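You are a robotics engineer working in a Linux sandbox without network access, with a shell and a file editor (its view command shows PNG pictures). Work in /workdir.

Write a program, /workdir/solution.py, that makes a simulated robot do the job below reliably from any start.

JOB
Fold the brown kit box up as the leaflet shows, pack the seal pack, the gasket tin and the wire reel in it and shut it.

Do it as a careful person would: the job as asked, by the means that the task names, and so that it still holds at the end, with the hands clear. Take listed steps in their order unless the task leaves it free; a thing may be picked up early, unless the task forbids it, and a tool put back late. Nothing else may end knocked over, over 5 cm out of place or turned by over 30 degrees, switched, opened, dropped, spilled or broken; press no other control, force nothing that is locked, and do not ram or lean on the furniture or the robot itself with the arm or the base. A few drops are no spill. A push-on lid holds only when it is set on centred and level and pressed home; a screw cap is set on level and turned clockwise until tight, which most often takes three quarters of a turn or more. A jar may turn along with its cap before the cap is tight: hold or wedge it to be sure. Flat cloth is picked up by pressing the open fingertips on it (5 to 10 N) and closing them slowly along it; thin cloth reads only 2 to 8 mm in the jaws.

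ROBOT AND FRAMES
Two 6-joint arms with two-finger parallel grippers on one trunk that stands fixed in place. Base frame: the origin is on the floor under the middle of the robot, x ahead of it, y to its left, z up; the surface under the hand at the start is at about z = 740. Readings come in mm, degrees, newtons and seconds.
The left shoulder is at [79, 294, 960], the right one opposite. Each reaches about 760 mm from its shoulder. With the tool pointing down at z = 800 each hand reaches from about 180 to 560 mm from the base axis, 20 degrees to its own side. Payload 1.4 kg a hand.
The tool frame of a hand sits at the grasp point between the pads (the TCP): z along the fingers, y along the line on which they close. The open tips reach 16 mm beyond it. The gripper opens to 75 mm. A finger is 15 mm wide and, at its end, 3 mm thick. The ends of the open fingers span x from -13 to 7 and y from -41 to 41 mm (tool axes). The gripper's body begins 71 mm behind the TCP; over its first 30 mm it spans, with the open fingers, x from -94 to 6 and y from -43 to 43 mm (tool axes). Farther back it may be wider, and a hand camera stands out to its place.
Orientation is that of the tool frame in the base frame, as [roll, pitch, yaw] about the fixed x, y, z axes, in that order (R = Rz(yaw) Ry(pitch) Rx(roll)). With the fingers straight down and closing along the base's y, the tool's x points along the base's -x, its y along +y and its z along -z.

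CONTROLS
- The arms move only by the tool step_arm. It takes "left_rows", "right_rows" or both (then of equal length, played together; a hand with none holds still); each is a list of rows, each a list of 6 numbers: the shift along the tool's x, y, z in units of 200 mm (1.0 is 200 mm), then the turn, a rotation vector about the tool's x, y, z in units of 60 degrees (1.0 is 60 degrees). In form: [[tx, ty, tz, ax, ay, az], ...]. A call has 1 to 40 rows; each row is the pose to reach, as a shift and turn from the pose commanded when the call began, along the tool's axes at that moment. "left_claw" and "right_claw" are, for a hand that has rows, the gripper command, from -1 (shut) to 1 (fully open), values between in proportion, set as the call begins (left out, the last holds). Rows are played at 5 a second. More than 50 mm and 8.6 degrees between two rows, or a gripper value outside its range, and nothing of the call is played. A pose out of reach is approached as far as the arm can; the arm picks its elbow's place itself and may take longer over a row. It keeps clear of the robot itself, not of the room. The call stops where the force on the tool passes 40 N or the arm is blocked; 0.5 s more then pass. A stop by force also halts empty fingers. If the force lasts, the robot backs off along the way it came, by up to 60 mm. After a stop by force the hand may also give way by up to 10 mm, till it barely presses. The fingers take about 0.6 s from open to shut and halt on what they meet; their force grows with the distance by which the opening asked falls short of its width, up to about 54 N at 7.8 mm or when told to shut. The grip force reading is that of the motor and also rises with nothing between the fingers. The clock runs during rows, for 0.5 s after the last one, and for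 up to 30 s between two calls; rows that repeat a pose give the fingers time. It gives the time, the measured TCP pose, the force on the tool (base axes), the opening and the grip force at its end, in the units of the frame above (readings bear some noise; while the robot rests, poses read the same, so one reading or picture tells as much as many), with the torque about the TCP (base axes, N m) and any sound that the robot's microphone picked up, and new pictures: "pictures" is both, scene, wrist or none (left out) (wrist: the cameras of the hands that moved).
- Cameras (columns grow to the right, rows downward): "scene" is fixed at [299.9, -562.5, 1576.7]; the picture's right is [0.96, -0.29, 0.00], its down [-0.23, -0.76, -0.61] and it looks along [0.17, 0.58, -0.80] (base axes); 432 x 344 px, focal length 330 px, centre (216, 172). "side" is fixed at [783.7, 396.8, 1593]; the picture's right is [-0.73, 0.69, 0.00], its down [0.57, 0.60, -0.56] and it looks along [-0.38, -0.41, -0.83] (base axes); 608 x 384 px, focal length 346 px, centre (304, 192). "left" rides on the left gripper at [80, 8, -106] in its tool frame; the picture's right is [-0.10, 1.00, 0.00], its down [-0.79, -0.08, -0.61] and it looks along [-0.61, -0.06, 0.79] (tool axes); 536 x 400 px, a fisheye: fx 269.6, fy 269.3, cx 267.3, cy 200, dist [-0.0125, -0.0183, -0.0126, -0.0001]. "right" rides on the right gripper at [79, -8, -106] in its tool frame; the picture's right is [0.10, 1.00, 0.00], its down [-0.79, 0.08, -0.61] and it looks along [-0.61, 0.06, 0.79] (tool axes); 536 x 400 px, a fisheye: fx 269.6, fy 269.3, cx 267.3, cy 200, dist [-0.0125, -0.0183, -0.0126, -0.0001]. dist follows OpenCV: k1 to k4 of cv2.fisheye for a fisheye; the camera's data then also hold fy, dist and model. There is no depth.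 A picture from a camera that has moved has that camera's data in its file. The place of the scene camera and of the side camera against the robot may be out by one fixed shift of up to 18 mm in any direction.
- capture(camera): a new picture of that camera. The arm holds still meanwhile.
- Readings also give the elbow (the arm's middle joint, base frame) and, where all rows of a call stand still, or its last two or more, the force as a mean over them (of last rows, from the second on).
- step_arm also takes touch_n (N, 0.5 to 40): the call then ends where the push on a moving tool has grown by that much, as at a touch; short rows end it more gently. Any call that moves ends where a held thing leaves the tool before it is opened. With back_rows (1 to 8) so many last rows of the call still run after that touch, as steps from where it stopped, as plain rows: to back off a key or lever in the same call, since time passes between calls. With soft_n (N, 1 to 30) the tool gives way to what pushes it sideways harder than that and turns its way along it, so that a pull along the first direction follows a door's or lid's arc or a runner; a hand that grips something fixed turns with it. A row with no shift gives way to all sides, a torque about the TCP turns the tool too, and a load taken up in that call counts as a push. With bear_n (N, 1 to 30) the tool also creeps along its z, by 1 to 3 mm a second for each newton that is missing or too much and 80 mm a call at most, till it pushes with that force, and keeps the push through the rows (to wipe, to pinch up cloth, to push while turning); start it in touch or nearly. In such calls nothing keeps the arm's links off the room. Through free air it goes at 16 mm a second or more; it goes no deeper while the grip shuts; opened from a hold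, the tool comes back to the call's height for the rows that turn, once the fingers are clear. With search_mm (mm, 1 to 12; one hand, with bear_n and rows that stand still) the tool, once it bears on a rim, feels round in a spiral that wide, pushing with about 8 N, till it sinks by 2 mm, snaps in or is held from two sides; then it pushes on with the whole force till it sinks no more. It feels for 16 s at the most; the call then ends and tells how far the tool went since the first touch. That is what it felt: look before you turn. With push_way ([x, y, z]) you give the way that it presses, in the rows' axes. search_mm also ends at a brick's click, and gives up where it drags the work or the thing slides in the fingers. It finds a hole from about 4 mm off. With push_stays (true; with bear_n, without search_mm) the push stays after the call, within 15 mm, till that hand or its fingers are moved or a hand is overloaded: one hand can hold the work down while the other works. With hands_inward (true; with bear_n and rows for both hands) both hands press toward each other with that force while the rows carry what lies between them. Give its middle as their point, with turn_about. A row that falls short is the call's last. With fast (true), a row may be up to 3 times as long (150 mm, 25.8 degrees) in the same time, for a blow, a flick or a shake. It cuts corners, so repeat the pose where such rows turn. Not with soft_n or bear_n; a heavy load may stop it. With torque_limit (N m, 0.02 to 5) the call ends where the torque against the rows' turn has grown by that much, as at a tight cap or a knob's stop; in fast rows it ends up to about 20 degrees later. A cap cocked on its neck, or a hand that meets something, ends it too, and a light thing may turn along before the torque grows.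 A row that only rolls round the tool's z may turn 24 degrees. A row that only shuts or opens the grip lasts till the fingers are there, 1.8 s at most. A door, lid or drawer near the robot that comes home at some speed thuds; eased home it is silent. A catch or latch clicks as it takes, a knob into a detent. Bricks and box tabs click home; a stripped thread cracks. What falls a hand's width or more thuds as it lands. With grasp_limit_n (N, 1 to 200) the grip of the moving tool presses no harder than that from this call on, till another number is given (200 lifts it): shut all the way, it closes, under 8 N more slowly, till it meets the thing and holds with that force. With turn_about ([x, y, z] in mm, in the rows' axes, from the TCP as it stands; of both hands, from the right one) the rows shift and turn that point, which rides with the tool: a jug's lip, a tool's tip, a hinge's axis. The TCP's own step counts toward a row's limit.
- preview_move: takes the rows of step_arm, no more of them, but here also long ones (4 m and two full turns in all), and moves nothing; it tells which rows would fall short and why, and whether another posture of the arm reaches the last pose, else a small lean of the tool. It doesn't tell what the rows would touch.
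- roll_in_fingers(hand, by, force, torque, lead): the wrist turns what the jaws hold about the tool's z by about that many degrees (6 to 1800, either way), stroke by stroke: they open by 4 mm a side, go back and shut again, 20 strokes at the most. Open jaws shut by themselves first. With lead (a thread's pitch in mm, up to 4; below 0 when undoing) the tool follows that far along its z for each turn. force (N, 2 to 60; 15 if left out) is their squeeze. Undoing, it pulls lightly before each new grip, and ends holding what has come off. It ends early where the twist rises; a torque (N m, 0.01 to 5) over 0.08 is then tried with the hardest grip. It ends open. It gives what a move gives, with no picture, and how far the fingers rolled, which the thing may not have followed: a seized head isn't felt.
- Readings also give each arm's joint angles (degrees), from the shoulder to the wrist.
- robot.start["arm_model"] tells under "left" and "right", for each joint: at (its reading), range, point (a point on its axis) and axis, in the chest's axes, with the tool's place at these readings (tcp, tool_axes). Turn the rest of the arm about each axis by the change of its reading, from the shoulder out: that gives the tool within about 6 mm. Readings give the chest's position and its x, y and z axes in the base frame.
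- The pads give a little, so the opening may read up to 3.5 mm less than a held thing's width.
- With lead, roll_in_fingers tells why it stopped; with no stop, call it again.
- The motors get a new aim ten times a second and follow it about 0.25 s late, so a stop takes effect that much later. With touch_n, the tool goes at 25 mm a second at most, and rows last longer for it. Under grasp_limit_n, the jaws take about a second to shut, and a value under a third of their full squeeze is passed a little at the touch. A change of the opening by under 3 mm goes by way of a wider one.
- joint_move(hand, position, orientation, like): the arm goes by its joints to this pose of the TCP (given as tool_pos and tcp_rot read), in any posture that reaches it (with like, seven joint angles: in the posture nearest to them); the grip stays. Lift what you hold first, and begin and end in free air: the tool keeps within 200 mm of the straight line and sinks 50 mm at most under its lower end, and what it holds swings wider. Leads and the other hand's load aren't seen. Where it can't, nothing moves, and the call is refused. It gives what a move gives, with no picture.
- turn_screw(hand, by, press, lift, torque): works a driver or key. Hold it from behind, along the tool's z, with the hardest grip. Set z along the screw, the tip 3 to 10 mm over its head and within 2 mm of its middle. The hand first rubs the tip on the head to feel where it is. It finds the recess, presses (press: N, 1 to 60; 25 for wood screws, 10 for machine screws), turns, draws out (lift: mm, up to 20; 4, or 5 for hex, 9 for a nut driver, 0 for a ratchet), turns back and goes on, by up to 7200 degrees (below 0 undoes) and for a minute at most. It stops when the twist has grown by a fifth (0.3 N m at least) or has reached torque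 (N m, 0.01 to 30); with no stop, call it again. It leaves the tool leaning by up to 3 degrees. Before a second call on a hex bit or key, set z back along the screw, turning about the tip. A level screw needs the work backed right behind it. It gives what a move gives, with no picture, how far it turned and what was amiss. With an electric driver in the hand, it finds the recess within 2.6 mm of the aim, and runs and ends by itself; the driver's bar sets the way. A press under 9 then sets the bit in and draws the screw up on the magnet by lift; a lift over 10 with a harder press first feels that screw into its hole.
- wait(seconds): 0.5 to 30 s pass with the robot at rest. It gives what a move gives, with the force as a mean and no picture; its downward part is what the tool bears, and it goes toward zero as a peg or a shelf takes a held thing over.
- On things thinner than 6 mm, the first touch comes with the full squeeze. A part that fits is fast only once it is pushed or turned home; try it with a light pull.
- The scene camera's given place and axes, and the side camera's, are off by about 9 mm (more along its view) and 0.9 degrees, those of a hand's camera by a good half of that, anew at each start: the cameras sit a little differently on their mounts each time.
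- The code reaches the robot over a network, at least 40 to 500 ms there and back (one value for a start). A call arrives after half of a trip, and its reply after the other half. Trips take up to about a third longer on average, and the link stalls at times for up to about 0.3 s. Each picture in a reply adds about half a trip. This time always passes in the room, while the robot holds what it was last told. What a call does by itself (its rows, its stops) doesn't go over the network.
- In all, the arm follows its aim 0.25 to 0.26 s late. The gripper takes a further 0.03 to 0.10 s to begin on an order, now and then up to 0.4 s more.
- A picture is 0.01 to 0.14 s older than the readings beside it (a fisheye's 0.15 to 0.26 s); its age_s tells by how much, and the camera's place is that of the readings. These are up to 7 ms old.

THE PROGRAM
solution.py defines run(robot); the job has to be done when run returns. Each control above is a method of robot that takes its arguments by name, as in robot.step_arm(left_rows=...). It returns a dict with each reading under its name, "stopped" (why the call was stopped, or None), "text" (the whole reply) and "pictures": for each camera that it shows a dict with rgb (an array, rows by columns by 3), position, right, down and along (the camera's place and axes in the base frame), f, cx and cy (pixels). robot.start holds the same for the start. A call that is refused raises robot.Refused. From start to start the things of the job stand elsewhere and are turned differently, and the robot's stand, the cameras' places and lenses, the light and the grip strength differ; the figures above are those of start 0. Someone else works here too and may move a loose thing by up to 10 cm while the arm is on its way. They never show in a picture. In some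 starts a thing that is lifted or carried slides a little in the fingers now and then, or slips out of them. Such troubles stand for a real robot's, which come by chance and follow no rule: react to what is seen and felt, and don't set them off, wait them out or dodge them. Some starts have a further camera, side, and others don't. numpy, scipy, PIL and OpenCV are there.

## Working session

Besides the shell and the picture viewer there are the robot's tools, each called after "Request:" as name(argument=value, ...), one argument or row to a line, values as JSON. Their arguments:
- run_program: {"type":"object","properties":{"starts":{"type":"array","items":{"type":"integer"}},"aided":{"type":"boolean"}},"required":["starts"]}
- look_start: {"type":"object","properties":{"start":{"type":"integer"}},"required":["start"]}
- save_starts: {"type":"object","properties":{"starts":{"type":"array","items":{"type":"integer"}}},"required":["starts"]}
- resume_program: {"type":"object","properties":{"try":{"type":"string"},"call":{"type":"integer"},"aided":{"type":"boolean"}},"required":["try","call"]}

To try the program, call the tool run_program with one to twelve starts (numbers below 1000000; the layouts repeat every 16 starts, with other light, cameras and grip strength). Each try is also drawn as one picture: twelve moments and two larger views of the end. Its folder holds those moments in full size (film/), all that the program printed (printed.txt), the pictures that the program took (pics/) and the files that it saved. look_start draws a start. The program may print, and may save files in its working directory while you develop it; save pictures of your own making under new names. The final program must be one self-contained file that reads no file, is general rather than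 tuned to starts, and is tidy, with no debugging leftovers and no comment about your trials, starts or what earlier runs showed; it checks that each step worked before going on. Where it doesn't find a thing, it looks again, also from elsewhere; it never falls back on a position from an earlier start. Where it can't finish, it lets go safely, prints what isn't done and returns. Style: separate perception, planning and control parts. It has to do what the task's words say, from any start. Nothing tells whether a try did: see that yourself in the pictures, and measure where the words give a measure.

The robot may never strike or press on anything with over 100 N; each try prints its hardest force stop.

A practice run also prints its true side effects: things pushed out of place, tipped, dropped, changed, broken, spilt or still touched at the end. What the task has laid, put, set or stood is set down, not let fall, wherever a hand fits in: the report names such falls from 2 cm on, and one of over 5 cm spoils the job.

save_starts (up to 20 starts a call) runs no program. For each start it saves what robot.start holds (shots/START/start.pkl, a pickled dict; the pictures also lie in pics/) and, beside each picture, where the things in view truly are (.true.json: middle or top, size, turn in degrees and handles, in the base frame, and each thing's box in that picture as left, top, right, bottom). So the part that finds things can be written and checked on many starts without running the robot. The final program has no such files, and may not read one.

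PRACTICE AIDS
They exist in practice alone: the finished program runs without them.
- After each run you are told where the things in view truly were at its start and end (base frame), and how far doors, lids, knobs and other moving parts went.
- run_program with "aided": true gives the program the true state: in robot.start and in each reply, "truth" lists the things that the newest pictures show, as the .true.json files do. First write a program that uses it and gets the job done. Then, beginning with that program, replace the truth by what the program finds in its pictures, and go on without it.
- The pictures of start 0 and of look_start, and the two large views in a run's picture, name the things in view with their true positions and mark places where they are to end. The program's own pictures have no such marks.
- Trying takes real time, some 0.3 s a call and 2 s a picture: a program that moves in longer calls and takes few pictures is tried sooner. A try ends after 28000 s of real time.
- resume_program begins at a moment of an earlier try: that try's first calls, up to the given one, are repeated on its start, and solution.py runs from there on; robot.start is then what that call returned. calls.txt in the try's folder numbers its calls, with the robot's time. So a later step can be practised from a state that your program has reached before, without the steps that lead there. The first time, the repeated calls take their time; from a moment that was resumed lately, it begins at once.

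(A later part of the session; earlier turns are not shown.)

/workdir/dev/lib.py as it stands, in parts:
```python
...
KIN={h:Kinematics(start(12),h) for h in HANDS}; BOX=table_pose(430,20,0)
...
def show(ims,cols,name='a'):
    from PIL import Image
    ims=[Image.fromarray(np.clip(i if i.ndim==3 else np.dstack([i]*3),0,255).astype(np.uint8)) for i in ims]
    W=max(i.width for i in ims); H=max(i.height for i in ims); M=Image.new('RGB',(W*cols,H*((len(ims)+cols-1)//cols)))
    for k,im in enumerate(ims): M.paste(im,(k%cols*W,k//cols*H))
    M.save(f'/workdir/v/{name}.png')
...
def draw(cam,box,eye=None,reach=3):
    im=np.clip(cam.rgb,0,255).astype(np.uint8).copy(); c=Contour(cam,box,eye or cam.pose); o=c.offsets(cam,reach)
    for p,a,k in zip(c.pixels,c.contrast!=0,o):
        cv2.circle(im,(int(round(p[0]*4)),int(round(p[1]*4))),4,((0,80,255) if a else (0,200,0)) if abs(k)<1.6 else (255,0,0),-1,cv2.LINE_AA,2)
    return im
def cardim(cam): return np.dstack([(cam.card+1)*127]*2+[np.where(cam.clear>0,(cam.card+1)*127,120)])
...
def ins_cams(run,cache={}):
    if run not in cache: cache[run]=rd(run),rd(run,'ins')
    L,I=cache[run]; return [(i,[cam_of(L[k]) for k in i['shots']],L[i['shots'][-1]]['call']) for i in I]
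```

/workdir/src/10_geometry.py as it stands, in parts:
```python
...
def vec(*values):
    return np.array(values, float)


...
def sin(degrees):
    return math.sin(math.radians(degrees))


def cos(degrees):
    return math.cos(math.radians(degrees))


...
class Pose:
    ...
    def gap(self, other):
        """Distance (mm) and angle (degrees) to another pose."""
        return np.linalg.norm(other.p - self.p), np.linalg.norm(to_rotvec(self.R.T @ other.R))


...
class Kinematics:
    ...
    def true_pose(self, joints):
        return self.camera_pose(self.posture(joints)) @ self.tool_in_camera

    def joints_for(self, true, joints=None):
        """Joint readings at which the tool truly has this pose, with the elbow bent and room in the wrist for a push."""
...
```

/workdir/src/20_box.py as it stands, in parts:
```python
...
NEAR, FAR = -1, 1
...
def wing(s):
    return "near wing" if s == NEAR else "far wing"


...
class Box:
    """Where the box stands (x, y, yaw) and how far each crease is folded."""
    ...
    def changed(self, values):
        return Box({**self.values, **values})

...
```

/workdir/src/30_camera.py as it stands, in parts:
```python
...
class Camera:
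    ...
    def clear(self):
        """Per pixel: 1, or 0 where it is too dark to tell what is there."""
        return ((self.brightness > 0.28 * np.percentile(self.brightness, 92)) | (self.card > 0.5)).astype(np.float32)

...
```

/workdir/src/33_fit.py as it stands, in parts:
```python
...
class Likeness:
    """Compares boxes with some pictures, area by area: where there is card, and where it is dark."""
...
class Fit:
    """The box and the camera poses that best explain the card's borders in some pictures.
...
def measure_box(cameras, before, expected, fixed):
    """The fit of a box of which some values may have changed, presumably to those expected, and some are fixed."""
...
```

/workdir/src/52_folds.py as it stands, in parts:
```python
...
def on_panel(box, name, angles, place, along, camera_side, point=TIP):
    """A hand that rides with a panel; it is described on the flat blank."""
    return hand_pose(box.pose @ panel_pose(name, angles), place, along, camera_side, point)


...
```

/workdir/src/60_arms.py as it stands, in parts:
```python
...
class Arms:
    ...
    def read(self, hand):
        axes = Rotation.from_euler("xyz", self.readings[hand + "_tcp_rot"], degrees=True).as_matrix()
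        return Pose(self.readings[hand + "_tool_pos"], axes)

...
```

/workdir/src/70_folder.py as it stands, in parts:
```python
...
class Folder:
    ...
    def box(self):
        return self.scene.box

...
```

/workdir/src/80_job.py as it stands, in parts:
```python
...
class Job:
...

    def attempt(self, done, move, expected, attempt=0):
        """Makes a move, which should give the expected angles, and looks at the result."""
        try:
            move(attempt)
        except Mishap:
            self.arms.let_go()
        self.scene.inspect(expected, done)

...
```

Request:
run_program(
  starts=[0,2,3,5,11,12],
  aided=true,
)

```text
start 0: the program ran to its end; ended at 1398 s after 519 calls; force stops 0; side effects: none; picture: runs/057_start0/film.png
truly, at the start (base frame, mm): brown kit box middle [478.0, 70.0, 741.0], turned 166.0 degrees; seal pack middle [410.0, 310.0, 750.0], turned 142.0 degrees; brown kit box inside top [478.0, 69.0, 743.0], turned 166.0 degrees; gasket tin middle [625.0, 303.0, 749.0], turned -106.0 degrees; wire reel middle [470.0, -361.0, 749.0], turned 126.0 degrees; brown kit box right lid wing middle [331.0, -110.0, 741.0], turned to 0.0 degrees (shut 90.0, open 0.0); brown kit box right front ear middle [396.0, 201.0, 741.0], turned to -0.0 degrees (shut 90.0, open 0.0); brown kit box right back ear middle [346.0, -6.0, 741.0], turned to 0.0 degrees (shut 90.0, open 0.0); brown kit box right side middle [370.0, 97.0, 741.0], turned to 0.0 degrees (shut 90.0, open 0.0); brown kit box lid middle [429.0, -131.0, 741.0], turned to -0.0 degrees (shut 90.0, open 0.0); brown kit box back wall middle [453.0, -33.0, 741.0], turned to -0.0 degrees (shut 90.0, open 0.0); brown kit box lid flap middle [407.0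, -225.0, 741.0], turned to 0.0 degrees (shut 90.0, open 0.0); brown kit box front wall middle [503.0, 174.0, 741.0], turned to -0.0 degrees (shut 90.0, open 0.0); brown kit box wall top middle [510.0, 201.0, 741.0], turned to -0.0 degrees (shut 90.0, open 0.0); brown kit box inner wall middle [516.0, 227.0, 741.0], turned to -0.0 degrees (shut 90.0, open 0.0); brown kit box left lid wing middle [527.0, -158.0, 741.0], turned to 0.0 degrees (shut 90.0, open 0.0)
truly, at the end (base frame, mm): brown kit box middle [511.0, 274.0, 741.0], turned 169.0 degrees; seal pack middle [481.0, 309.0, 753.0], turned 170.0 degrees; brown kit box inside top [511.0, 273.0, 743.0], turned 169.0 degrees; gasket tin middle [555.0, 296.0, 752.0], turned -137.0 degrees; wire reel middle [514.0, 231.0, 752.0], turned 175.0 degrees; brown kit box right front ear middle [469.0, 362.0, 767.0], turned to 89.6 degrees (shut 90.0, open 0.0); brown kit box lid middle [486.0, 144.0, 853.0], turned to 27.9 degrees (shut 90.0, open 0.0); brown kit box right side middle [425.0, 291.0, 766.0], turned to 88.8 degrees (shut 90.0, open 0.0); brown kit box lid flap middle [485.0, 139.0, 942.0], turned to 55.7 degrees (shut 90.0, open 0.0); brown kit box wall top middle [525.0, 352.0, 791.0], turned to 81.8 degrees (shut 90.0, open 0.0); brown kit box inner wall middle [525.0, 348.0, 767.0], turned to 97.2 degrees (shut 90.0, open 0.0); brown kit box front wall middle [526.0, 355.0, 766.0], turned to 89.5 degrees (shut 90.0, open 0.0); brown kit box left lid wing middle [575.0, 145.0, 860.0], turned to 75.3 degrees (shut 90.0, open 0.0); brown kit box right lid wing middle [407.0, 177.0, 860.0], turned to 85.4 degrees (shut 90.0, open 0.0); brown kit box right back ear middle [438.0, 209.0, 767.0], turned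 to 91.6 degrees (shut 90.0, open 0.0); scrap tray middle [530.0, 435.0, 752.0], turned -90.0 degrees
truly, parts that move: brown kit box right lid wing turns from 90 (shut) to 0 (open) degrees: 0 at the start, 0 to 146.3 on the way, 85.4 at the end; brown kit box right front ear turns from 90 (shut) to 0 (open) degrees: -0 at the start, -1.3 to 149.1 on the way, 89.6 at the end; brown kit box right back ear turns from 90 (shut) to 0 (open) degrees: 0 at the start, -1.3 to 154.7 on the way, 91.6 at the end; brown kit box right side turns from 90 (shut) to 0 (open) degrees: 0 at the start, 0 to 134.9 on the way, 88.8 at the end; brown kit box lid turns from 90 (shut) to 0 (open) degrees: -0 at the start, -0 to 85.3 on the way, 27.9 at the end; brown kit box back wall turns from 90 (shut) to 0 (open) degrees: -0 at the start, -1.4 to 91.3 on the way, 58.9 at the end; brown kit box lid flap turns from 90 (shut) to 0 (open) degrees: 0 at the start, -16 to 102 on the way, 55.7 at the end; brown kit box front wall turns from 90 (shut) to 0 (open) degrees: -0 at the start, -1.5 to 94.3 on the way, 89.5 at the end
reached 12

start 2: the program ran to its end; ended at 1128 s after 452 calls; force stops 0; side effects: none; picture: runs/057_start2/film.png
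truly, at the start (base frame, mm): brown kit box middle [366.0, 74.0, 741.0], turned 158.0 degrees; seal pack middle [246.0, 334.0, 750.0], turned 58.0 degrees; brown kit box inside top [365.0, 72.0, 743.0], turned 158.0 degrees; gasket tin middle [487.0, 304.0, 749.0], turned 85.0 degrees; wire reel middle [268.0, -343.0, 749.0], turned 75.0 degrees; brown kit box lid middle [287.0, -118.0, 741.0], turned to -0.0 degrees (shut 90.0, open 0.0); brown kit box back wall middle [326.0, -25.0, 741.0], turned to -0.0 degrees (shut 90.0, open 0.0); brown kit box right lid wing middle [193.0, -83.0, 741.0], turned to 0.0 degrees (shut 90.0, open 0.0); brown kit box right back ear middle [223.0, 18.0, 741.0], turned to 0.0 degrees (shut 90.0, open 0.0); brown kit box right front ear middle [304.0, 215.0, 741.0], turned to -0.0 degrees (shut 90.0, open 0.0); brown kit box lid flap middle [251.0, -207.0, 741.0], turned to 0.0 degrees (shut 90.0, open 0.0); brown kit box left lid wing middle [380.0, -159.0, 741.0], turned to 0.0 degrees (shut 90.0, open 0.0); brown kit box wall top middle [417.0, 198.0, 741.0], turned to -0.0 degrees (shut 90.0, open 0.0); brown kit box inner wall middle [427.0, 223.0, 741.0], turned to -0.0 degrees (shut 90.0, open 0.0); brown kit box front wall middle [406.0, 172.0, 741.0], turned to -0.0 degrees (shut 90.0, open 0.0); brown kit box left back ear middle [429.0, -66.0, 741.0], turned to 0.0 degrees (shut 90.0, open 0.0)
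truly, at the end (base frame, mm): brown kit box middle [419.0, 27.0, 741.0], turned 178.0 degrees; seal pack middle [387.0, 53.0, 753.0], turned -2.0 degrees; brown kit box inside top [419.0, 26.0, 743.0], turned 178.0 degrees; gasket tin middle [487.0, 304.0, 749.0], turned 85.0 degrees; wire reel middle [268.0, -343.0, 749.0], turned 75.0 degrees; brown kit box right side middle [332.0, 30.0, 766.0], turned to 88.7 degrees (shut 90.0, open 0.0); brown kit box lid flap middle [410.0, -247.0, 847.0], turned to 0.1 degrees (shut 90.0, open 0.0); brown kit box wall top middle [422.0, 106.0, 791.0], turned to 80.5 degrees (shut 90.0, open 0.0); brown kit box inner wall middle [422.0, 102.0, 767.0], turned to 98.6 degrees (shut 90.0, open 0.0); brown kit box front wall middle [422.0, 109.0, 766.0], turned to 89.5 degrees (shut 90.0, open 0.0); brown kit box right back ear middle [357.0, -50.0, 767.0], turned to 87.8 degrees (shut 90.0, open 0.0); brown kit box left front ear middle [480.0, 104.0, 767.0], turned to 89.6 degrees (shut 90.0, open 0.0); brown kit box right lid wing middle [330.0, -156.0, 812.0], turned to 86.1 degrees (shut 90.0, open 0.0); brown kit box left side middle [506.0, 24.0, 766.0], turned to 88.7 degrees (shut 90.0, open 0.0); brown kit box lid middle [413.0, -166.0, 794.0], turned to 20.2 degrees (shut 90.0, open 0.0); brown kit box back wall middle [416.0, -78.0, 747.0], turned to 12.9 degrees (shut 90.0, open 0.0)
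truly, parts that move: brown kit box lid turns from 90 (shut) to 0 (open) degrees: -0 at the start, -0.1 to 83.3 on the way, 20.2 at the end; brown kit box back wall turns from 90 (shut) to 0 (open) degrees: -0 at the start, -0 to 67.9 on the way, 12.9 at the end; brown kit box right lid wing turns from 90 (shut) to 0 (open) degrees: 0 at the start, 0 to 152.1 on the way, 86.1 at the end; brown kit box right back ear turns from 90 (shut) to 0 (open) degrees: 0 at the start, -2.4 to 154.6 on the way, 87.8 at the end; brown kit box right front ear turns from 90 (shut) to 0 (open) degrees: -0 at the start, -2.4 to 144.3 on the way, 89.6 at the end; brown kit box lid flap turns from 90 (shut) to 0 (open) degrees: 0 at the start, -14 to 39.5 on the way, 0.1 at the end; brown kit box left lid wing turns from 90 (shut) to 0 (open) degrees: 0 at the start, -0.1 to 138.1 on the way, 79.5 at the end; brown kit box wall top turns from 90 (shut) to 0 (open) degrees: -0 at the start, -0 to 93.6 on the way, 80.5 at the end
reached 11

start 3: the program ran to its end; ended at 770 s after 314 calls; force stops 0; side effects: none; picture: runs/057_start3/film.png
truly, at the start (base frame, mm): brown kit box middle [386.0, -195.0, 741.0], turned 149.0 degrees; seal pack middle [330.0, 199.0, 750.0], turned 167.0 degrees; brown kit box inside top [386.0, -196.0, 743.0], turned 149.0 degrees; gasket tin middle [448.0, 172.0, 749.0], turned -145.0 degrees; wire reel middle [262.0, -565.0, 749.0], turned -54.0 degrees; brown kit box right front ear middle [347.0, -45.0, 741.0], turned to -0.0 degrees (shut 90.0, open 0.0); brown kit box right side middle [291.0, -137.0, 741.0], turned to 0.0 degrees (shut 90.0, open 0.0); brown kit box lid middle [279.0, -372.0, 741.0], turned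 to -0.0 degrees (shut 90.0, open 0.0); brown kit box back wall middle [332.0, -286.0, 741.0], turned to -0.0 degrees (shut 90.0, open 0.0); brown kit box left lid wing middle [364.0, -427.0, 741.0], turned to 0.0 degrees (shut 90.0, open 0.0); brown kit box wall top middle [456.0, -80.0, 741.0], turned to -0.0 degrees (shut 90.0, open 0.0); brown kit box front wall middle [441.0, -103.0, 741.0], turned to -0.0 degrees (shut 90.0, open 0.0); brown kit box inner wall middle [470.0, -56.0, 741.0], turned to 0.0 degrees (shut 90.0, open 0.0); brown kit box left back ear middle [427.0, -342.0, 741.0], turned to 0.0 degrees (shut 90.0, open 0.0); brown kit box right lid wing middle [191.0, -323.0, 741.0], turned to 0.0 degrees (shut 90.0, open 0.0); brown kit box right back ear middle [237.0, -228.0, 741.0], turned to 0.0 degrees (shut 90.0, open 0.0)
truly, at the end (base frame, mm): brown kit box middle [430.0, 25.0, 741.0], turned -180.0 degrees; seal pack middle [262.0, 288.0, 750.0], turned -104.0 degrees; brown kit box inside top [430.0, 23.0, 743.0], turned -180.0 degrees; gasket tin middle [479.0, 324.0, 749.0], turned -106.0 degrees; wire reel middle [262.0, -565.0, 749.0], turned -54.0 degrees; brown kit box inner wall middle [429.0, 142.0, 787.0], turned to 66.4 degrees (shut 90.0, open 0.0); brown kit box right lid wing middle [329.0, -182.0, 763.0], turned to 0.3 degrees (shut 90.0, open 0.0); brown kit box wall top middle [429.0, 154.0, 764.0], turned to 33.6 degrees (shut 90.0, open 0.0); brown kit box right back ear middle [365.0, -54.0, 771.0], turned to 87.1 degrees (shut 90.0, open 0.0); brown kit box left front ear middle [492.0, 105.0, 771.0], turned to 86.2 degrees (shut 90.0, open 0.0); brown kit box lid middle [430.0, -179.0, 762.0], turned to 15.7 degrees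 (shut 90.0, open 0.0); brown kit box front wall middle [429.0, 129.0, 751.0], turned to 23.0 degrees (shut 90.0, open 0.0); brown kit box right front ear middle [367.0, 105.0, 771.0], turned to 86.5 degrees (shut 90.0, open 0.0); brown kit box back wall middle [430.0, -81.0, 741.0], turned to -0.0 degrees (shut 90.0, open 0.0); brown kit box lid flap middle [430.0, -269.0, 794.0], turned to 18.0 degrees (shut 90.0, open 0.0); brown kit box left back ear middle [494.0, -54.0, 771.0], turned to 88.9 degrees (shut 90.0, open 0.0)
truly, parts that move: brown kit box right front ear turns from 90 (shut) to 0 (open) degrees: -0 at the start, -0.2 to 148 on the way, 86.5 at the end; brown kit box right side turns from 90 (shut) to 0 (open) degrees: 0 at the start, 0 to 134.2 on the way, 78.2 at the end; brown kit box lid turns from 90 (shut) to 0 (open) degrees: -0 at the start, -0 to 84.4 on the way, 15.7 at the end; brown kit box back wall turns from 90 (shut) to 0 (open) degrees: -0 at the start, -1.3 to 13.2 on the way, -0 at the end; brown kit box left lid wing turns from 90 (shut) to 0 (open) degrees: 0 at the start, 0 to 0.1 on the way, 0.1 at the end; brown kit box wall top turns from 90 (shut) to 0 (open) degrees: -0 at the start, -0.3 to 65.4 on the way, 33.6 at the end; brown kit box front wall turns from 90 (shut) to 0 (open) degrees: -0 at the start, -0.2 to 94 on the way, 23 at the end; brown kit box inner wall turns from 90 (shut) to 0 (open) degrees: 0 at the start, 0 to 119.5 on the way, 66.4 at the end
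reached 7

start 5: the program ran to its end; ended at 847 s after 317 calls; force stops 1, the hardest at 40 N; side effects: none; picture: runs/057_start5/film.png
truly, at the start (base frame, mm): brown kit box middle [474.0, -52.0, 741.0], turned 157.0 degrees; seal pack middle [512.0, 242.0, 750.0], turned 68.0 degrees; brown kit box inside top [473.0, -53.0, 743.0], turned 157.0 degrees; gasket tin middle [400.0, 180.0, 749.0], turned 57.0 degrees; wire reel middle [448.0, -413.0, 749.0], turned -43.0 degrees; brown kit box right back ear middle [330.0, -105.0, 741.0], turned to 0.0 degrees (shut 90.0, open 0.0); brown kit box right lid wing middle [298.0, -205.0, 741.0], turned to 0.0 degrees (shut 90.0, open 0.0); brown kit box back wall middle [432.0, -150.0, 741.0], turned to -0.0 degrees (shut 90.0, open 0.0); brown kit box right side middle [372.0, -8.0, 741.0], turned to -0.0 degrees (shut 90.0, open 0.0); ring nut middle [425.0, 620.0, 748.0], turned -90.0 degrees; diaphragm middle [470.0, 525.0, 751.0], turned -90.0 degrees; brown kit box lid middle [392.0, -242.0, 741.0], turned to -0.0 degrees (shut 90.0, open 0.0); brown kit box lid flap middle [354.0, -331.0, 741.0], turned to 0.0 degrees (shut 90.0, open 0.0); scrap tray middle [530.0, 385.0, 752.0], turned -90.0 degrees; brown kit box right front ear middle [414.0, 91.0, 741.0], turned to -0.0 degrees (shut 90.0, open 0.0); brown kit box left back ear middle [534.0, -193.0, 741.0], turned to 0.0 degrees (shut 90.0, open 0.0)
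truly, at the end (base frame, mm): brown kit box middle [456.0, 39.0, 741.0], turned 178.0 degrees; seal pack middle [402.0, 335.0, 750.0], turned -112.0 degrees; brown kit box inside top [456.0, 37.0, 743.0], turned 178.0 degrees; gasket tin middle [387.0, 413.0, 749.0], turned 58.0 degrees; wire reel middle [448.0, -413.0, 749.0], turned -43.0 degrees; brown kit box inner wall middle [459.0, 159.0, 781.0], turned to 68.9 degrees (shut 90.0, open 0.0); brown kit box right lid wing middle [349.0, -166.0, 763.0], turned to 0.4 degrees (shut 90.0, open 0.0); brown kit box right back ear middle [388.0, -38.0, 772.0], turned to 88.3 degrees (shut 90.0, open 0.0); brown kit box wall top middle [460.0, 170.0, 758.0], turned to 36.7 degrees (shut 90.0, open 0.0); brown kit box lid middle [450.0, -166.0, 762.0], turned to 15.9 degrees (shut 90.0, open 0.0); brown kit box left front ear middle [521.0, 118.0, 771.0], turned to 84.6 degrees (shut 90.0, open 0.0); brown kit box front wall middle [459.0, 144.0, 748.0], turned to 15.8 degrees (shut 90.0, open 0.0); brown kit box right front ear middle [394.0, 121.0, 772.0], turned to 86.5 degrees (shut 90.0, open 0.0); brown kit box back wall middle [453.0, -68.0, 741.0], turned to -0.0 degrees (shut 90.0, open 0.0); brown kit box lid flap middle [447.0, -256.0, 794.0], turned to 16.6 degrees (shut 90.0, open 0.0); brown kit box left back ear middle [517.0, -42.0, 771.0], turned to 89.1 degrees (shut 90.0, open 0.0)
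truly, parts that move: brown kit box right back ear turns from 90 (shut) to 0 (open) degrees: 0 at the start, 0 to 155.7 on the way, 88.3 at the end; brown kit box right lid wing turns from 90 (shut) to 0 (open) degrees: 0 at the start, 0 to 0.6 on the way, 0.4 at the end; brown kit box back wall turns from 90 (shut) to 0 (open) degrees: -0 at the start, -1.3 to 13 on the way, -0 at the end; brown kit box right side turns from 90 (shut) to 0 (open) degrees: -0 at the start, -0 to 131.5 on the way, 76.7 at the end; brown kit box lid turns from 90 (shut) to 0 (open) degrees: -0 at the start, -0 to 83.6 on the way, 15.9 at the end; brown kit box lid flap turns from 90 (shut) to 0 (open) degrees: 0 at the start, -0.1 to 38.3 on the way, 16.6 at the end; brown kit box right front ear turns from 90 (shut) to 0 (open) degrees: -0 at the start, -0 to 147.9 on the way, 86.5 at the end; brown kit box left back ear turns from 90 (shut) to 0 (open) degrees: 0 at the start, -1.2 to 156.7 on the way, 89.1 at the end
reached 7

start 11: the program ran to its end; ended at 803 s after 340 calls; force stops 0; side effects: none; picture: runs/057_start11/film.png
truly, at the start (base frame, mm): brown kit box middle [325.0, -53.0, 741.0], turned -160.0 degrees; seal pack middle [272.0, 235.0, 750.0], turned 14.0 degrees; brown kit box inside top [325.0, -54.0, 743.0], turned -160.0 degrees; gasket tin middle [443.0, 264.0, 749.0], turned -27.0 degrees; wire reel middle [350.0, -468.0, 749.0], turned 81.0 degrees; brown kit box wall top middle [278.0, 73.0, 741.0], turned to -0.0 degrees (shut 90.0, open 0.0); brown kit box front wall middle [288.0, 47.0, 741.0], turned to -0.0 degrees (shut 90.0, open 0.0); brown kit box inner wall middle [269.0, 99.0, 741.0], turned to 0.0 degrees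 (shut 90.0, open 0.0); brown kit box left front ear middle [392.0, 86.0, 741.0], turned to -0.0 degrees (shut 90.0, open 0.0); brown kit box left side middle [429.0, -15.0, 741.0], turned to 0.0 degrees (shut 90.0, open 0.0); brown kit box right front ear middle [183.0, 10.0, 741.0], turned to -0.0 degrees (shut 90.0, open 0.0); brown kit box right back ear middle [257.0, -190.0, 741.0], turned to 0.0 degrees (shut 90.0, open 0.0); brown kit box back wall middle [361.0, -153.0, 741.0], turned to -0.0 degrees (shut 90.0, open 0.0); brown kit box right side middle [220.0, -91.0, 741.0], turned to 0.0 degrees (shut 90.0, open 0.0); brown kit box right lid wing middle [302.0, -285.0, 741.0], turned to 0.0 degrees (shut 90.0, open 0.0); brown kit box lid middle [396.0, -247.0, 741.0], turned to 0.0 degrees (shut 90.0, open 0.0)
truly, at the end (base frame, mm): brown kit box middle [413.0, 26.0, 741.0], turned 180.0 degrees; seal pack middle [259.0, 307.0, 750.0], turned 103.0 degrees; brown kit box inside top [413.0, 24.0, 743.0], turned 180.0 degrees; gasket tin middle [480.0, 314.0, 749.0], turned -28.0 degrees; wire reel middle [350.0, -468.0, 749.0], turned 81.0 degrees; brown kit box inner wall middle [413.0, 145.0, 785.0], turned to 69.9 degrees (shut 90.0, open 0.0); brown kit box right lid wing middle [312.0, -181.0, 764.0], turned to 0.0 degrees (shut 90.0, open 0.0); brown kit box wall top middle [413.0, 156.0, 762.0], turned to 32.1 degrees (shut 90.0, open 0.0); brown kit box right back ear middle [347.0, -53.0, 772.0], turned to 88.7 degrees (shut 90.0, open 0.0); brown kit box left front ear middle [475.0, 106.0, 771.0], turned to 85.9 degrees (shut 90.0, open 0.0); brown kit box lid middle [413.0, -178.0, 763.0], turned to 14.9 degrees (shut 90.0, open 0.0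); brown kit box front wall middle [413.0, 131.0, 750.0], turned to 20.7 degrees (shut 90.0, open 0.0); brown kit box right front ear middle [349.0, 107.0, 772.0], turned to 85.4 degrees (shut 90.0, open 0.0); brown kit box back wall middle [413.0, -80.0, 742.0], turned to 0.7 degrees (shut 90.0, open 0.0); brown kit box lid flap middle [412.0, -269.0, 794.0], turned to 17.7 degrees (shut 90.0, open 0.0); brown kit box left side middle [504.0, 26.0, 766.0], turned to 79.6 degrees (shut 90.0, open 0.0)
truly, parts that move: brown kit box wall top turns from 90 (shut) to 0 (open) degrees: -0 at the start, -0 to 63.1 on the way, 32.1 at the end; brown kit box front wall turns from 90 (shut) to 0 (open) degrees: -0 at the start, -0.1 to 94.7 on the way, 20.7 at the end; brown kit box inner wall turns from 90 (shut) to 0 (open) degrees: 0 at the start, 0 to 126.2 on the way, 69.9 at the end; brown kit box left front ear turns from 90 (shut) to 0 (open) degrees: -0 at the start, -1.4 to 148.2 on the way, 85.9 at the end; brown kit box left side turns from 90 (shut) to 0 (open) degrees: 0 at the start, 0 to 135 on the way, 79.6 at the end; brown kit box right front ear turns from 90 (shut) to 0 (open) degrees: -0 at the start, -0 to 146.7 on the way, 85.4 at the end; brown kit box right back ear turns from 90 (shut) to 0 (open) degrees: 0 at the start, 0 to 155.6 on the way, 88.7 at the end; brown kit box back wall turns from 90 (shut) to 0 (open) degrees: -0 at the start, -1.6 to 15.7 on the way, 0.7 at the end
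reached 7

start 12: the program ran to its end; ended at 720 s after 273 calls; force stops 0; side effects: none; picture: runs/057_start12/film.png
truly, at the start (base frame, mm): brown kit box middle [424.0, 27.0, 741.0], turned -175.0 degrees; seal pack middle [353.0, 302.0, 750.0], turned 137.0 degrees; brown kit box inside top [425.0, 25.0, 743.0], turned -175.0 degrees; gasket tin middle [560.0, 323.0, 749.0], turned 17.0 degrees; wire reel middle [328.0, -395.0, 749.0], turned -145.0 degrees; brown kit box right back ear middle [322.0, -88.0, 741.0], turned to 0.0 degrees (shut 90.0, open 0.0); brown kit box right side middle [314.0, 18.0, 741.0], turned to 0.0 degrees (shut 90.0, open 0.0); diaphragm middle [370.0, 575.0, 751.0], turned -90.0 degrees; brown kit box right lid wing middle [341.0, -191.0, 741.0], turned to 0.0 degrees (shut 90.0, open 0.0); scrap tray middle [430.0, 435.0, 752.0], turned -90.0 degrees; brown kit box back wall middle [433.0, -79.0, 741.0], turned to -0.0 degrees (shut 90.0, open 0.0); ring nut middle [325.0, 670.0, 748.0], turned -90.0 degrees; brown kit box right front ear middle [305.0, 125.0, 741.0], turned to -0.0 degrees (shut 90.0, open 0.0); brown kit box lid middle [441.0, -180.0, 741.0], turned to 0.0 degrees (shut 90.0, open 0.0); brown kit box front wall middle [416.0, 133.0, 741.0], turned to -0.0 degrees (shut 90.0, open 0.0); torn diaphragm middle [500.0, 575.0, 751.0], turned -90.0 degrees
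truly, at the end (base frame, mm): brown kit box middle [430.0, 36.0, 741.0], turned 180.0 degrees; seal pack middle [353.0, 302.0, 750.0], turned 137.0 degrees; brown kit box inside top [430.0, 34.0, 743.0], turned 180.0 degrees; gasket tin middle [560.0, 323.0, 749.0], turned 17.0 degrees; wire reel middle [328.0, -395.0, 749.0], turned -145.0 degrees; brown kit box inner wall middle [430.0, 159.0, 784.0], turned to 60.7 degrees (shut 90.0, open 0.0); brown kit box right lid wing middle [329.0, -172.0, 762.0], turned to 0.0 degrees (shut 90.0, open 0.0); brown kit box right back ear middle [365.0, -44.0, 771.0], turned to 87.4 degrees (shut 90.0, open 0.0); brown kit box wall top middle [430.0, 166.0, 759.0], turned to 35.2 degrees (shut 90.0, open 0.0); brown kit box left front ear middle [493.0, 117.0, 771.0], turned to 84.2 degrees (shut 90.0, open 0.0); brown kit box front wall middle [430.0, 141.0, 749.0], turned to 17.1 degrees (shut 90.0, open 0.0); brown kit box lid middle [430.0, -169.0, 761.0], turned to 15.1 degrees (shut 90.0, open 0.0); brown kit box right front ear middle [367.0, 116.0, 771.0], turned to 86.0 degrees (shut 90.0, open 0.0); brown kit box back wall middle [430.0, -71.0, 741.0], turned to -0.0 degrees (shut 90.0, open 0.0); brown kit box lid flap middle [429.0, -260.0, 792.0], turned to 17.0 degrees (shut 90.0, open 0.0); brown kit box right side middle [338.0, 36.0, 766.0], turned to 78.2 degrees (shut 90.0, open 0.0)
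truly, parts that move: brown kit box right back ear turns from 90 (shut) to 0 (open) degrees: 0 at the start, -0.4 to 154.7 on the way, 87.4 at the end; brown kit box right side turns from 90 (shut) to 0 (open) degrees: 0 at the start, 0 to 134.3 on the way, 78.2 at the end; brown kit box right lid wing turns from 90 (shut) to 0 (open) degrees: 0 at the start, 0 to 0 on the way, 0 at the end; brown kit box back wall turns from 90 (shut) to 0 (open) degrees: -0 at the start, -2.1 to 11.9 on the way, -0 at the end; brown kit box right front ear turns from 90 (shut) to 0 (open) degrees: -0 at the start, -0.4 to 147.2 on the way, 86 at the end; brown kit box lid turns from 90 (shut) to 0 (open) degrees: 0 at the start, 0 to 84 on the way, 15.1 at the end; brown kit box front wall turns from 90 (shut) to 0 (open) degrees: -0 at the start, -0.1 to 94.1 on the way, 17.1 at the end; brown kit box inner wall turns from 90 (shut) to 0 (open) degrees: 0 at the start, 0 to 115.6 on the way, 60.7 at the end
reached 7
```

```bash
cd /workdir; cat runs/057_start0/dev.txt; for s in 2; do echo ---- $s; sed -n '/== 6/,$p' runs/057_start$s/dev.txt; done
```

```text
== 0 find the blank and the items call 0 real 0
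calib [6] misfit 0.54
[11] n1 seal pack [402. 311.] true [410. 310. 750.]
[13] n1 gasket tin [619. 305.] true [625. 303. 749.]
[15] n1 wire reel [ 464. -361.] true [ 470. -361.  749.]
== 1 make room call 15 real 111
[28] n1 wire reel [ 398. -431.] true [ 403. -432.  749.]
== 2 lay the blank ready call 28 real 157
[40] t108 n4 q0.90 at 481,17,-3.4 err -5.9,1.4,-0.4 
[49] t126 n2 q0.89 at 481,10,-1.7 err -5.5,1.6,0.3 
calib [6, 10] misfit 0.80
== 3 crease the sides call 64 real 275
[81] t193 n4 q0.90 at 479,10,-1.7 err -7.5,2.2,0.3 BW=1/-0 LID=3/3 FL=0/1
[95] t228 n2 q0.89 at 480,11,-1.6 err -7.5,2.6,0.4 BW=0/-0 LID=11/11 FL=1/1
[127] t321 n2 q0.89 at 478,31,-1.8 err -8.2,2.8,0.2 LID=10/11 FL=17/17 nS=22/23 fS=20/20
== 4 raise the sides call 127 real 565
[145] t368 n2 q0.90 at 477,31,-1.7 err -7.5,1.7,0.3 fS=78/79
[168] t417 n2 q0.87 at 477,31,-1.6 err -7.6,3.4,0.4 nS=79/80
== 5 fold the ears in call 168 real 704
[182] t454 n2 q0.86 at 476,33,-0.2 err -7.9,2.9,-0.2 fS=80/79 fFE=89/86
[196] t491 n2 q0.87 at 476,33,-0.3 err -7.9,3.3,-0.3 nS=79/80 nFE=88/87
[210] t529 n2 q0.83 at 470,28,-3.1 err -7.6,1.3,-0.1 fS=80/80 fBE=86/86
[224] t571 n2 q0.85 at 470,28,-2.9 err -7.1,2.0,0.1 nS=79/80 nBE=88/88
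== 6 raise the front wall call 224 real 984
[238] t604 n2 q0.83 at 469,28,-2.8 err -7.8,0.9,0.2 FW=7/7
[257] t645 n2 q0.73 at 469,28,-2.8 err -7.6,1.5,0.2 FW=53/53 WT=29/37 IW=9/2
== 7 lock the inner wall call 257 real 1105
  # 267 ['heard: click, click']
[274] t689 n2 q0.83 at 471,27,-2.8 err -6.2,1.4,0.2 FW=88/90 WT=75/82 IW=100/97 nS=87/89 nFE=84/90 fS=90/89 fFE=84/90
== 8 raise the back wall call 274 real 1186
[288] t731 n2 q0.70 at 468,28,-2.9 err -8.7,1.7,0.1 BW=27/26 LID=21/23 FL=6/-1
== 9 fold the wings call 288 real 1245
[303] t782 n2 q0.77 at 469,28,-2.4 err -7.8,2.5,0.6 BW=24/26 LID=24/23 FL=6/-3 nW=85/86
[318] t824 n2 q0.78 at 469,27,-3.1 err -8.5,1.2,-0.1 BW=29/26 LID=15/18 fW=82/80
[333] t871 n2 q0.80 at 468,28,-3.2 err -8.8,1.8,-0.2 BW=25/24 LID=20/21 fW=81/80
[351] t928 n4 q0.78 at 469,28,-3.2 err -8.3,2.4,-0.2 BW=26/25 LID=20/21 fW=80/80
[369] t988 n4 q0.77 at 469,29,-3.3 err -8.4,2.7,-0.3 BW=26/26 LID=20/22 fW=80/80
== 10 fold the flap call 369 real 1661
[384] t1034 n4 q0.77 at 469,28,-3.2 err -7.1,1.2,-0.2 BW=9/8 LID=19/20 FL=35/53
[396] t1069 n2 q0.79 at 468,28,-3.2 err -7.7,0.6,-0.2 BW=8/8 LID=18/18 FL=50/55
== 11 pack the items call 396 real 1763
[409] n1 seal pack [438.  53.] true [446.  53. 753.]
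[422] n1 gasket tin [511.  55.] true [517.  53. 752.]
[435] n1 wire reel [478. -12.] true [485. -11. 752.]
[438] t1180 n2 q0.82 at 469,28,-3.2 err -6.9,1.2,-0.2 BW=8/8 LID=17/18
== 12 shut the lid call 438 real 1872
[465] t1248 n4 q0.69 at 480,111,-5.1 err -7.4,1.6,-0.1 BW=46/nan LID=30/28 FL=49/55
[492] t1321 n4 q0.73 at 491,192,-7.8 err -6.9,-0.0,0.2 BW=47/nan LID=29/28 FL=51/56
[519] t1397 n4 q0.70 at 504,275,-10.6 err -6.7,1.4,0.4 BW=46/nan LID=31/28 FL=49/56
('FAILED', Failed('it did not work in 3 tries'))
== end 12 call 519 clock 1397 real 2172
---- 2
== 6 raise the front wall call 227 real 910
[241] t564 n2 q0.84 at 416,18,-4.6 err -1.8,-11.4,-2.6 FW=6/7
[259] t601 n2 q0.76 at 416,17,-4.6 err -0.8,-12.0,-2.6 FW=51/53 WT=28/37 IW=16/2
== 7 lock the inner wall call 259 real 1022
  # 268 ['heard: click, click']
[275] t638 n2 q0.82 at 418,17,-4.7 err -1.1,-11.0,-2.7 FW=88/90 WT=74/80 IW=100/99 nS=87/89 nFE=84/90 fS=89/89 fFE=84/90
== 8 raise the back wall call 275 real 1087
[295] t696 n6 q0.56 at 417,18,-4.4 err -2.3,-10.8,-2.4 BW=30/30 LID=19/24 FL=92/-2 fW=5/-0
== 9 fold the wings call 295 real 1188
[310] t746 n2 q0.68 at 417,16,-4.8 err -2.1,-12.6,-2.8 BW=28/29 LID=21/20 FL=92/-2 nW=86/86
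  GAP 311 right [20.7  6. ]
[328] t795 n4 q0.62 at 417,14,-4.5 err -1.5,-11.6,-2.5 BW=29/30 LID=19/18 FL=91/-2 fW=78/80
[343] t844 n2 q0.68 at 417,15,-4.5 err -2.1,-11.1,-2.5 BW=13/13 LID=21/21 FL=91/0 fW=80/80
[361] t906 n4 q0.62 at 417,15,-4.4 err -2.5,-11.0,-2.4 BW=20/14 LID=12/22 FL=91/0 fW=79/80
[379] t969 n4 q0.62 at 418,15,-4.2 err -2.4,-10.6,-2.2 BW=20/14 LID=10/22 FL=91/0 fW=79/80
== 10 fold the flap call 379 real 1618
== 11 pack the items call 379 real 1618
[392] n1 seal pack [389.  70.] true [388.  53. 753.]
[407] n1 seal pack [388.  70.] true [387.  54. 753.]
[422] n1 seal pack [387.  71.] true [386.  54. 753.]
[437] n1 seal pack [386.  71.] true [384.  54. 753.]
[452] n1 seal pack [388.  70.] true [387.  53. 753.]
('FAILED', Failed('the seal pack could not be moved'))
== end 11 call 452 clock 1128 real 1788
```

```bash
cd /workdir; for s in 3 5 11 12; do echo ---- $s; sed -n '/== 6/,$p' runs/057_start$s/dev.txt; done; grep -h "GAP\|anchor\|MISH" runs/057_start{3,5,11,12}/dev.txt | head
```

```text
---- 3
== 6 raise the front wall call 221 real 891
[235] t568 n2 q0.87 at 425,12,-1.0 err -5.4,-9.5,-1.0 FW=5/7
[254] t608 n2 q0.83 at 425,11,-1.0 err -5.2,-9.8,-1.0 FW=53/52 WT=30/36 IW=12/6
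== 7 lock the inner wall call 254 real 1001
[274] t657 n4 q0.82 at 426,11,-1.0 err -4.5,-9.0,-1.0 FW=52/53 WT=3/36 IW=103/70 nS=79/80 nFE=86/86 fS=80/79 fFE=76/86
[294] t711 n4 q0.78 at 425,14,-1.0 err -5.3,-9.1,-1.0 FW=27/23 WT=-3/33 IW=100/66 nS=78/78 nFE=89/86 fS=79/79 fFE=89/86
[314] t770 n4 q0.78 at 425,16,-1.2 err -5.4,-8.7,-1.2 FW=27/23 WT=-2/34 IW=100/66 nS=78/78 nFE=89/86 fS=78/78 fFE=89/86
('FAILED', Failed('it did not work in 3 tries'))
== end 7 call 314 clock 770 real 1286
---- 5
== 6 raise the front wall call 221 real 971
[235] t611 n2 q0.83 at 455,24,-2.7 err -3.2,-7.0,-0.7 FW=7/6
[254] t653 n2 q0.76 at 455,24,-2.8 err -2.6,-6.2,-0.8 FW=52/53 WT=28/36 IW=12/2
== 7 lock the inner wall call 254 real 1096
  # 265 ['stopped in row 2 (left hand): the force on the tool passed its limit at 40 N (the readings are from after the ']
  MISHAP ('stopped in row 2 (left hand): the force on the tool passed its limit at 40 N (the readings are from after the stop); the commanded pose is now the measured one',) ['play:1471', 'follow:1399', 'lock_front:1782', 'attempt:1976']
  anchor left [4.6 1. ] [2.5 0.3] False
  anchor right [8.6 2.3] [2.6 0.3] False
[277] t714 n4 q0.70 at 455,31,-2.6 err -2.3,-6.7,-0.6 FW=52/53 WT=75/38 IW=25/66 nS=78/78 nFE=88/86 fS=80/80 fFE=88/86
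[297] t777 n4 q0.77 at 454,32,-2.6 err -1.9,-5.3,-0.6 FW=16/18 WT=79/38 IW=30/70 nS=76/77 nFE=90/87 fS=78/78 fFE=89/86
[317] t846 n4 q0.78 at 454,33,-2.7 err -2.1,-5.8,-0.7 FW=12/16 WT=78/37 IW=28/69 nS=76/77 nFE=90/86 fS=79/80 fFE=88/85
('FAILED', Failed('it did not work in 3 tries'))
== end 7 call 317 clock 846 real 1437
---- 11
== 6 raise the front wall call 248 real 1008
[262] t604 n2 q0.84 at 411,18,-0.9 err -2.2,-4.0,-0.9 FW=6/7
[280] t641 n2 q0.80 at 411,17,-1.1 err -0.6,-5.4,-1.1 FW=53/53 WT=27/34 IW=11/2
== 7 lock the inner wall call 280 real 1118
[300] t687 n4 q0.81 at 412,17,-0.9 err -1.1,-4.9,-0.9 FW=52/54 WT=6/35 IW=99/70 nS=77/77 nFE=88/85 fS=79/80 fFE=75/87
[320] t742 n4 q0.78 at 412,18,-1.0 err -1.5,-4.5,-1.0 FW=25/21 WT=1/30 IW=95/67 nS=77/76 nFE=89/86 fS=79/80 fFE=90/87
[340] t803 n4 q0.78 at 412,22,-1.3 err -1.4,-4.2,-1.3 FW=25/21 WT=3/32 IW=97/70 nS=76/76 nFE=89/85 fS=79/80 fFE=89/86
('FAILED', Failed('it did not work in 3 tries'))
== end 7 call 340 clock 803 real 1412
---- 12
== 6 raise the front wall call 181 real 815
[195] t500 n2 q0.84 at 421,35,-0.5 err -8.6,-1.1,-0.5 FW=6/7
[213] t540 n2 q0.80 at 421,34,-0.6 err -7.6,-2.5,-0.6 FW=51/53 WT=29/37 IW=12/2
== 7 lock the inner wall call 213 real 940
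[233] t596 n4 q0.80 at 422,35,-0.5 err -8.0,-0.4,-0.5 FW=53/53 WT=1/40 IW=102/63 nS=79/80 nFE=75/86 fS=79/80 fFE=75/86
[253] t656 n4 q0.74 at 422,34,-0.4 err -8.4,-1.1,-0.4 FW=24/20 WT=13/40 IW=95/68 nS=79/78 nFE=89/86 fS=79/79 fFE=89/86
[273] t719 n4 q0.78 at 422,35,-0.5 err -8.4,-1.4,-0.5 FW=20/17 WT=6/35 IW=88/61 nS=78/78 nFE=89/86 fS=79/79 fFE=87/84
('FAILED', Failed('it did not work in 3 tries'))
== end 7 call 273 clock 719 real 1254
  MISHAP ('stopped in row 2 (left hand): the force on the tool passed its limit at 40 N (the readings are from after the stop); the commanded pose is now the measured one',) ['play:1471', 'follow:1399', 'lock_front:1782', 'attempt:1976']
  anchor left [4.6 1. ] [2.5 0.3] False
  anchor right [8.6 2.3] [2.6 0.3] False
```

```bash
cd /workdir; ls runs/057_start0/film runs/057_start12/film; sed -n 213,232p runs/057_start12/calls.txt | cut -c1-330; cat > /tmp/a.py <<'E'
exec(open('/workdir/dev/lib.py').read())
ims=[]
for run,n in (('057_start2',295),('057_start0',384)):
    for i,c,k in ins_cams(run):
        if k==n: ims+=[draw(cam,Box(i['box'].values)) for cam in c[:4]]
show([cv2.resize(i,None,fx=.85,fy=.85,interpolation=cv2.INTER_AREA) for i in ims],4)
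E
python3 /tmp/a.py
```

```text
runs/057_start0/film:
00_0s.png
01_58s.png
02_94s.png
03_142s.png
04_217s.png
05_319s.png
06_491s.png
07_680s.png
08_884s.png
09_1044s.png
10_1223s.png
11_1398s.png

runs/057_start12/film:
00_0s.png
01_40s.png
02_67s.png
03_102s.png
04_137s.png
05_178s.png
06_243s.png
07_306s.png
08_379s.png
09_480s.png
10_596s.png
11_720s.png
213 540.6 s capture
214 547.4 s step_arm
215 550.9 s step_arm
216 553.5 s step_arm
217 556.9 s step_arm
218 561.0 s step_arm
219 562.6 s step_arm
220 564.1 s step_arm
221 566.7 s step_arm
222 568.7 s step_arm
223 570.6 s step_arm
224 572.4 s step_arm
225 573.5 s step_arm
226 576.7 s step_arm
227 580.7 s step_arm
228 582.4 s step_arm
229 582.6 s capture
230 583.0 s capture
231 595.9 s step_arm
232 596.2 s capture
```

View /workdir/v/a.png

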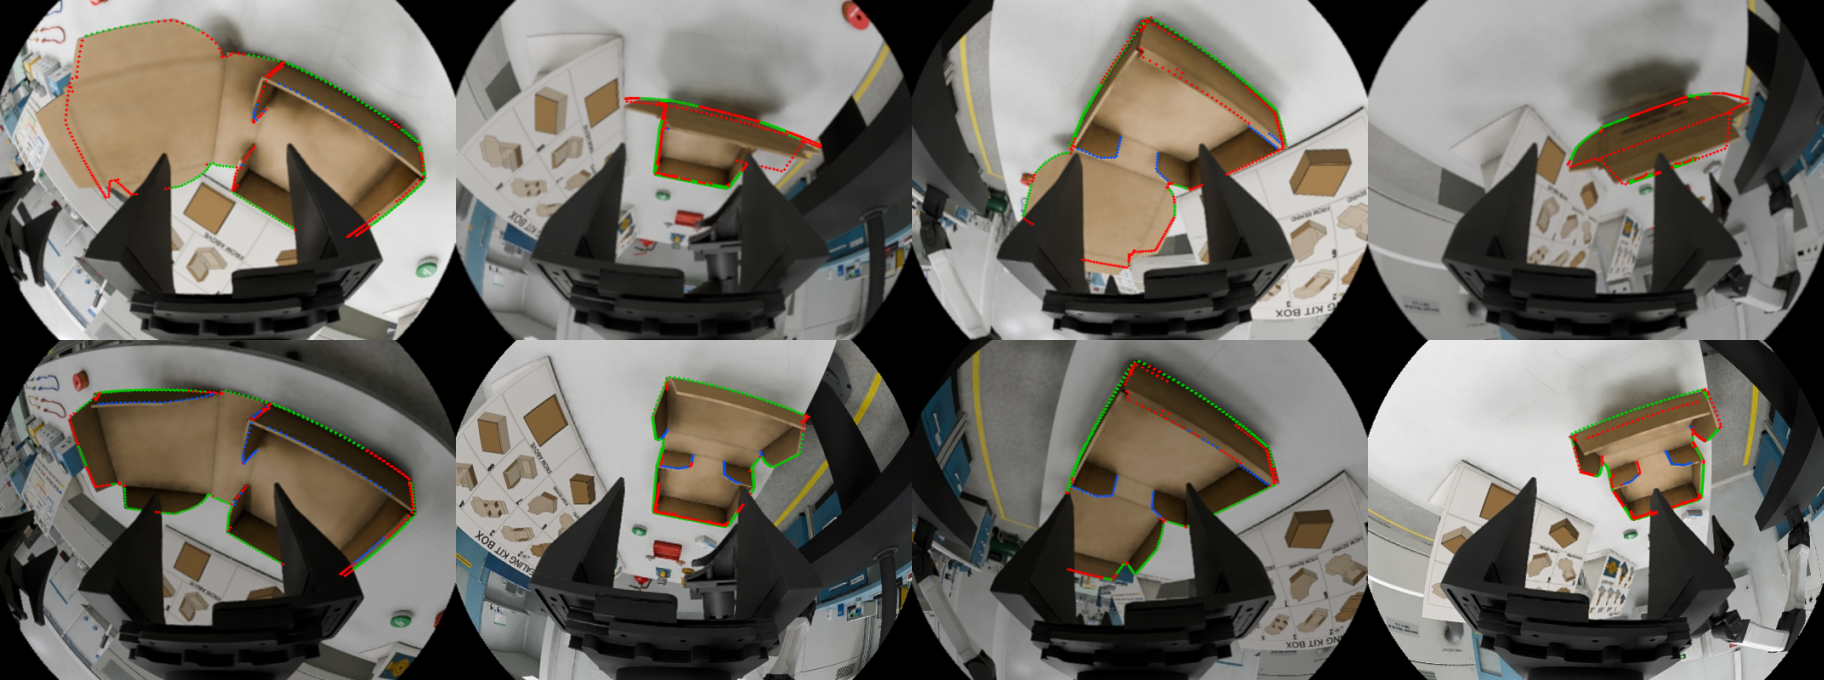

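```bash
cd /workdir; cat > /tmp/a.py <<'E'
exec(open('/workdir/dev/lib.py').read())
for i,c,k in ins_cams('057_start2'):
    if k==295: break
FITS.clear(); f=measure_box(c[:2],i['before'],i['expected'],i['fixed'])
for g in FITS: print('%.2f'%g.quality,[round(g.box[n]) for n in('x','y','yaw','back wall','lid','flap')])
g=FITS[0]
for k in range(4):
    g=Fit(c[:4],i['before'].changed(i['expected']),{'x':12,'y':12,'yaw':4,'back wall':12,'lid':12,'flap':12}) if k==0 else g
    L=Likeness(c[k:k+1],g.eyes[k:k+1],g.box); print(k,[round(L(g.box.changed({'flap':a}))) for a in range(-8,121,16)])
print(g.quality,[round(g.box[n]) for n in('x','y','yaw','back wall','lid','flap')])
show([draw(c[k],g.box,g.eyes[k]) for k in(0,1,3)]+[cardim(c[k]) for k in(0,1,3)],3)
E
python3 /tmp/a.py
```

```text
0.70 [416, 17, -5, 30, 24, -2]
0.55 [416, 17, -4, 30, 19, 19]
0 [1764, 1702, 1634, 1631, 1641, 1644, 1647, 1653, 1669]
1 [306, 269, 203, 166, 174, 248, 274, 291, 301]
2 [1281, 1265, 1247, 1245, 1246, 1252, 1252, 1255, 1255]
3 [42, 27, -16, -40, -35, 36, 107, 152, 156]
0.6589631480324797 [416, 18, -4, 30, 24, -1]
```

```bash
cd /workdir; cat > /tmp/a.py <<'E'
exec(open('/workdir/dev/lib.py').read())
lock={'near side':89,'far side':89,'front wall':90,'wall top':80,'inner wall':99}
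K=KIN['right']; print(K.limits.T)
for x in (420,470):
  for s,flip in ((FAR,1),(FAR,-1),(NEAR,1)):
    box=Box(dict(lock,x=x,y=25,**{'back wall':27,'lid':21})); q=None; print(x,s,flip)
    for a in (0,40,80,120,145,160):
        if flip<0 and a<80: continue
        P=on_panel(box, wing(s), {**box.values, wing(s): a}, (s * 112, -248, 1.5), (-s * sin(10), cos(10), 0), -s * X*flip)
        q=K.joints_for(P,q); print('   ',a,q.round(),vec(*K.true_pose(q).gap(P)))
E
python3 /tmp/a.py; grep -n "wing" dev/man.py | head -20
```

```text
[[-148.  -88.    2.  -88.    2. -118.]
 [ 173.  118.  175.   88.  178.  118.]]
420 1 1
    0 [-0. 72. 28. 81. 48. -1.] [2.8 9.3]
    40 [  6.  67.  28.  84.  54. -35.] [1.4 4.6]
    80 [ 11.  46.  62.  67.  58. -69.] [0. 0.]
    120 [  11.   27.   96.   44.   59. -103.] [0. 0.]
    145 [  11.   17.  116.   24.   60. -116.] [1.6 9.1]
    160 [  11.   13.  129.    6.   62. -116.] [ 3.6 20.9]
420 1 -1
    80 [  1.  45.  76.  61.  58. 100.] [0. 0.]
    120 [ 1. 40. 84. 49. 57. 65.] [0. 0.]
    145 [ 0. 38. 88. 43. 54. 42.] [0. 0.]
    160 [-0. 38. 90. 40. 52. 28.] [0. 0.]
420 -1 1
    0 [  29.  -16.  149.   27.   81. -116.] [ 8.8 35.6]
    40 [  17.  -14.  146.   27.   59. -115.] [0. 0.]
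    80 [ 18.   1. 126.  39.  60. -78.] [0. 0.]
    120 [ 13.  18. 108.  51.  56. -48.] [0. 0.]
    145 [  8.  28.  99.  57.  53. -31.] [0. 0.]
    160 [  5.  33.  96.  59.  51. -21.] [0. 0.]
470 1 1
    0 [-1. 72. 28. 68. 47.  8.] [ 6.  19.5]
    40 [  5.  67.  28.  72.  54. -30.] [ 4.6 15. ]
    80 [ 10.  64.  28.  82.  58. -69.] [0.5 1.5]
    120 [  10.   38.   78.   52.   58. -105.] [0. 0.]
    145 [   9.   27.  102.   28.   60. -116.] [ 1.7 10.2]
    160 [   9.   22.  117.    9.   60. -116.] [ 3.6 22. ]
470 1 -1
    80 [  1.  59.  50.  73.  58. 100.] [0. 0.]
    120 [ 1. 52. 63. 59. 57. 64.] [0. 0.]
    145 [ 0. 50. 68. 52. 54. 42.] [0. 0.]
    160 [-0. 49. 70. 49. 52. 28.] [0. 0.]
470 -1 1
    0 [  22.   -9.  149.   12.   77. -116.] [ 7.5 35.5]
    40 [  14.   -2.  137.   26.   59. -116.] [0.3 1.7]
    80 [ 16.  12. 115.  42.  60. -81.] [0. 0.]
    120 [ 11.  29.  93.  57.  56. -50.] [0. 0.]
    145 [  7.  39.  82.  64.  53. -32.] [0. 0.]
    160 [  5.  43.  78.  67.  51. -22.] [0. 0.]
140:def wing_grip(g,s,a,A,lam=10,r=30,back=0):
142:    return g.box@panel_pose(wing(s),dict(A,**{wing(s):a}))@Pose(p-R@TIP,R)
155:def fold_wings(g):
158:        A=LA(g.ang['back wall'],g.ang['lid']); P=lambda a,back=0: wing_grip(g,s,a,A,lam,back=back)
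199:def wing_jaws(g,s,A,beta,w,a,back=0,v=-247):
203:def squeeze_wing(g,s,w=15,hold=3):
204:    h='right'; A=LA(g.ang['back wall'],g.ang['lid']); P=lambda *a,**k: wing_jaws(g,s,A,*a,**k)
```

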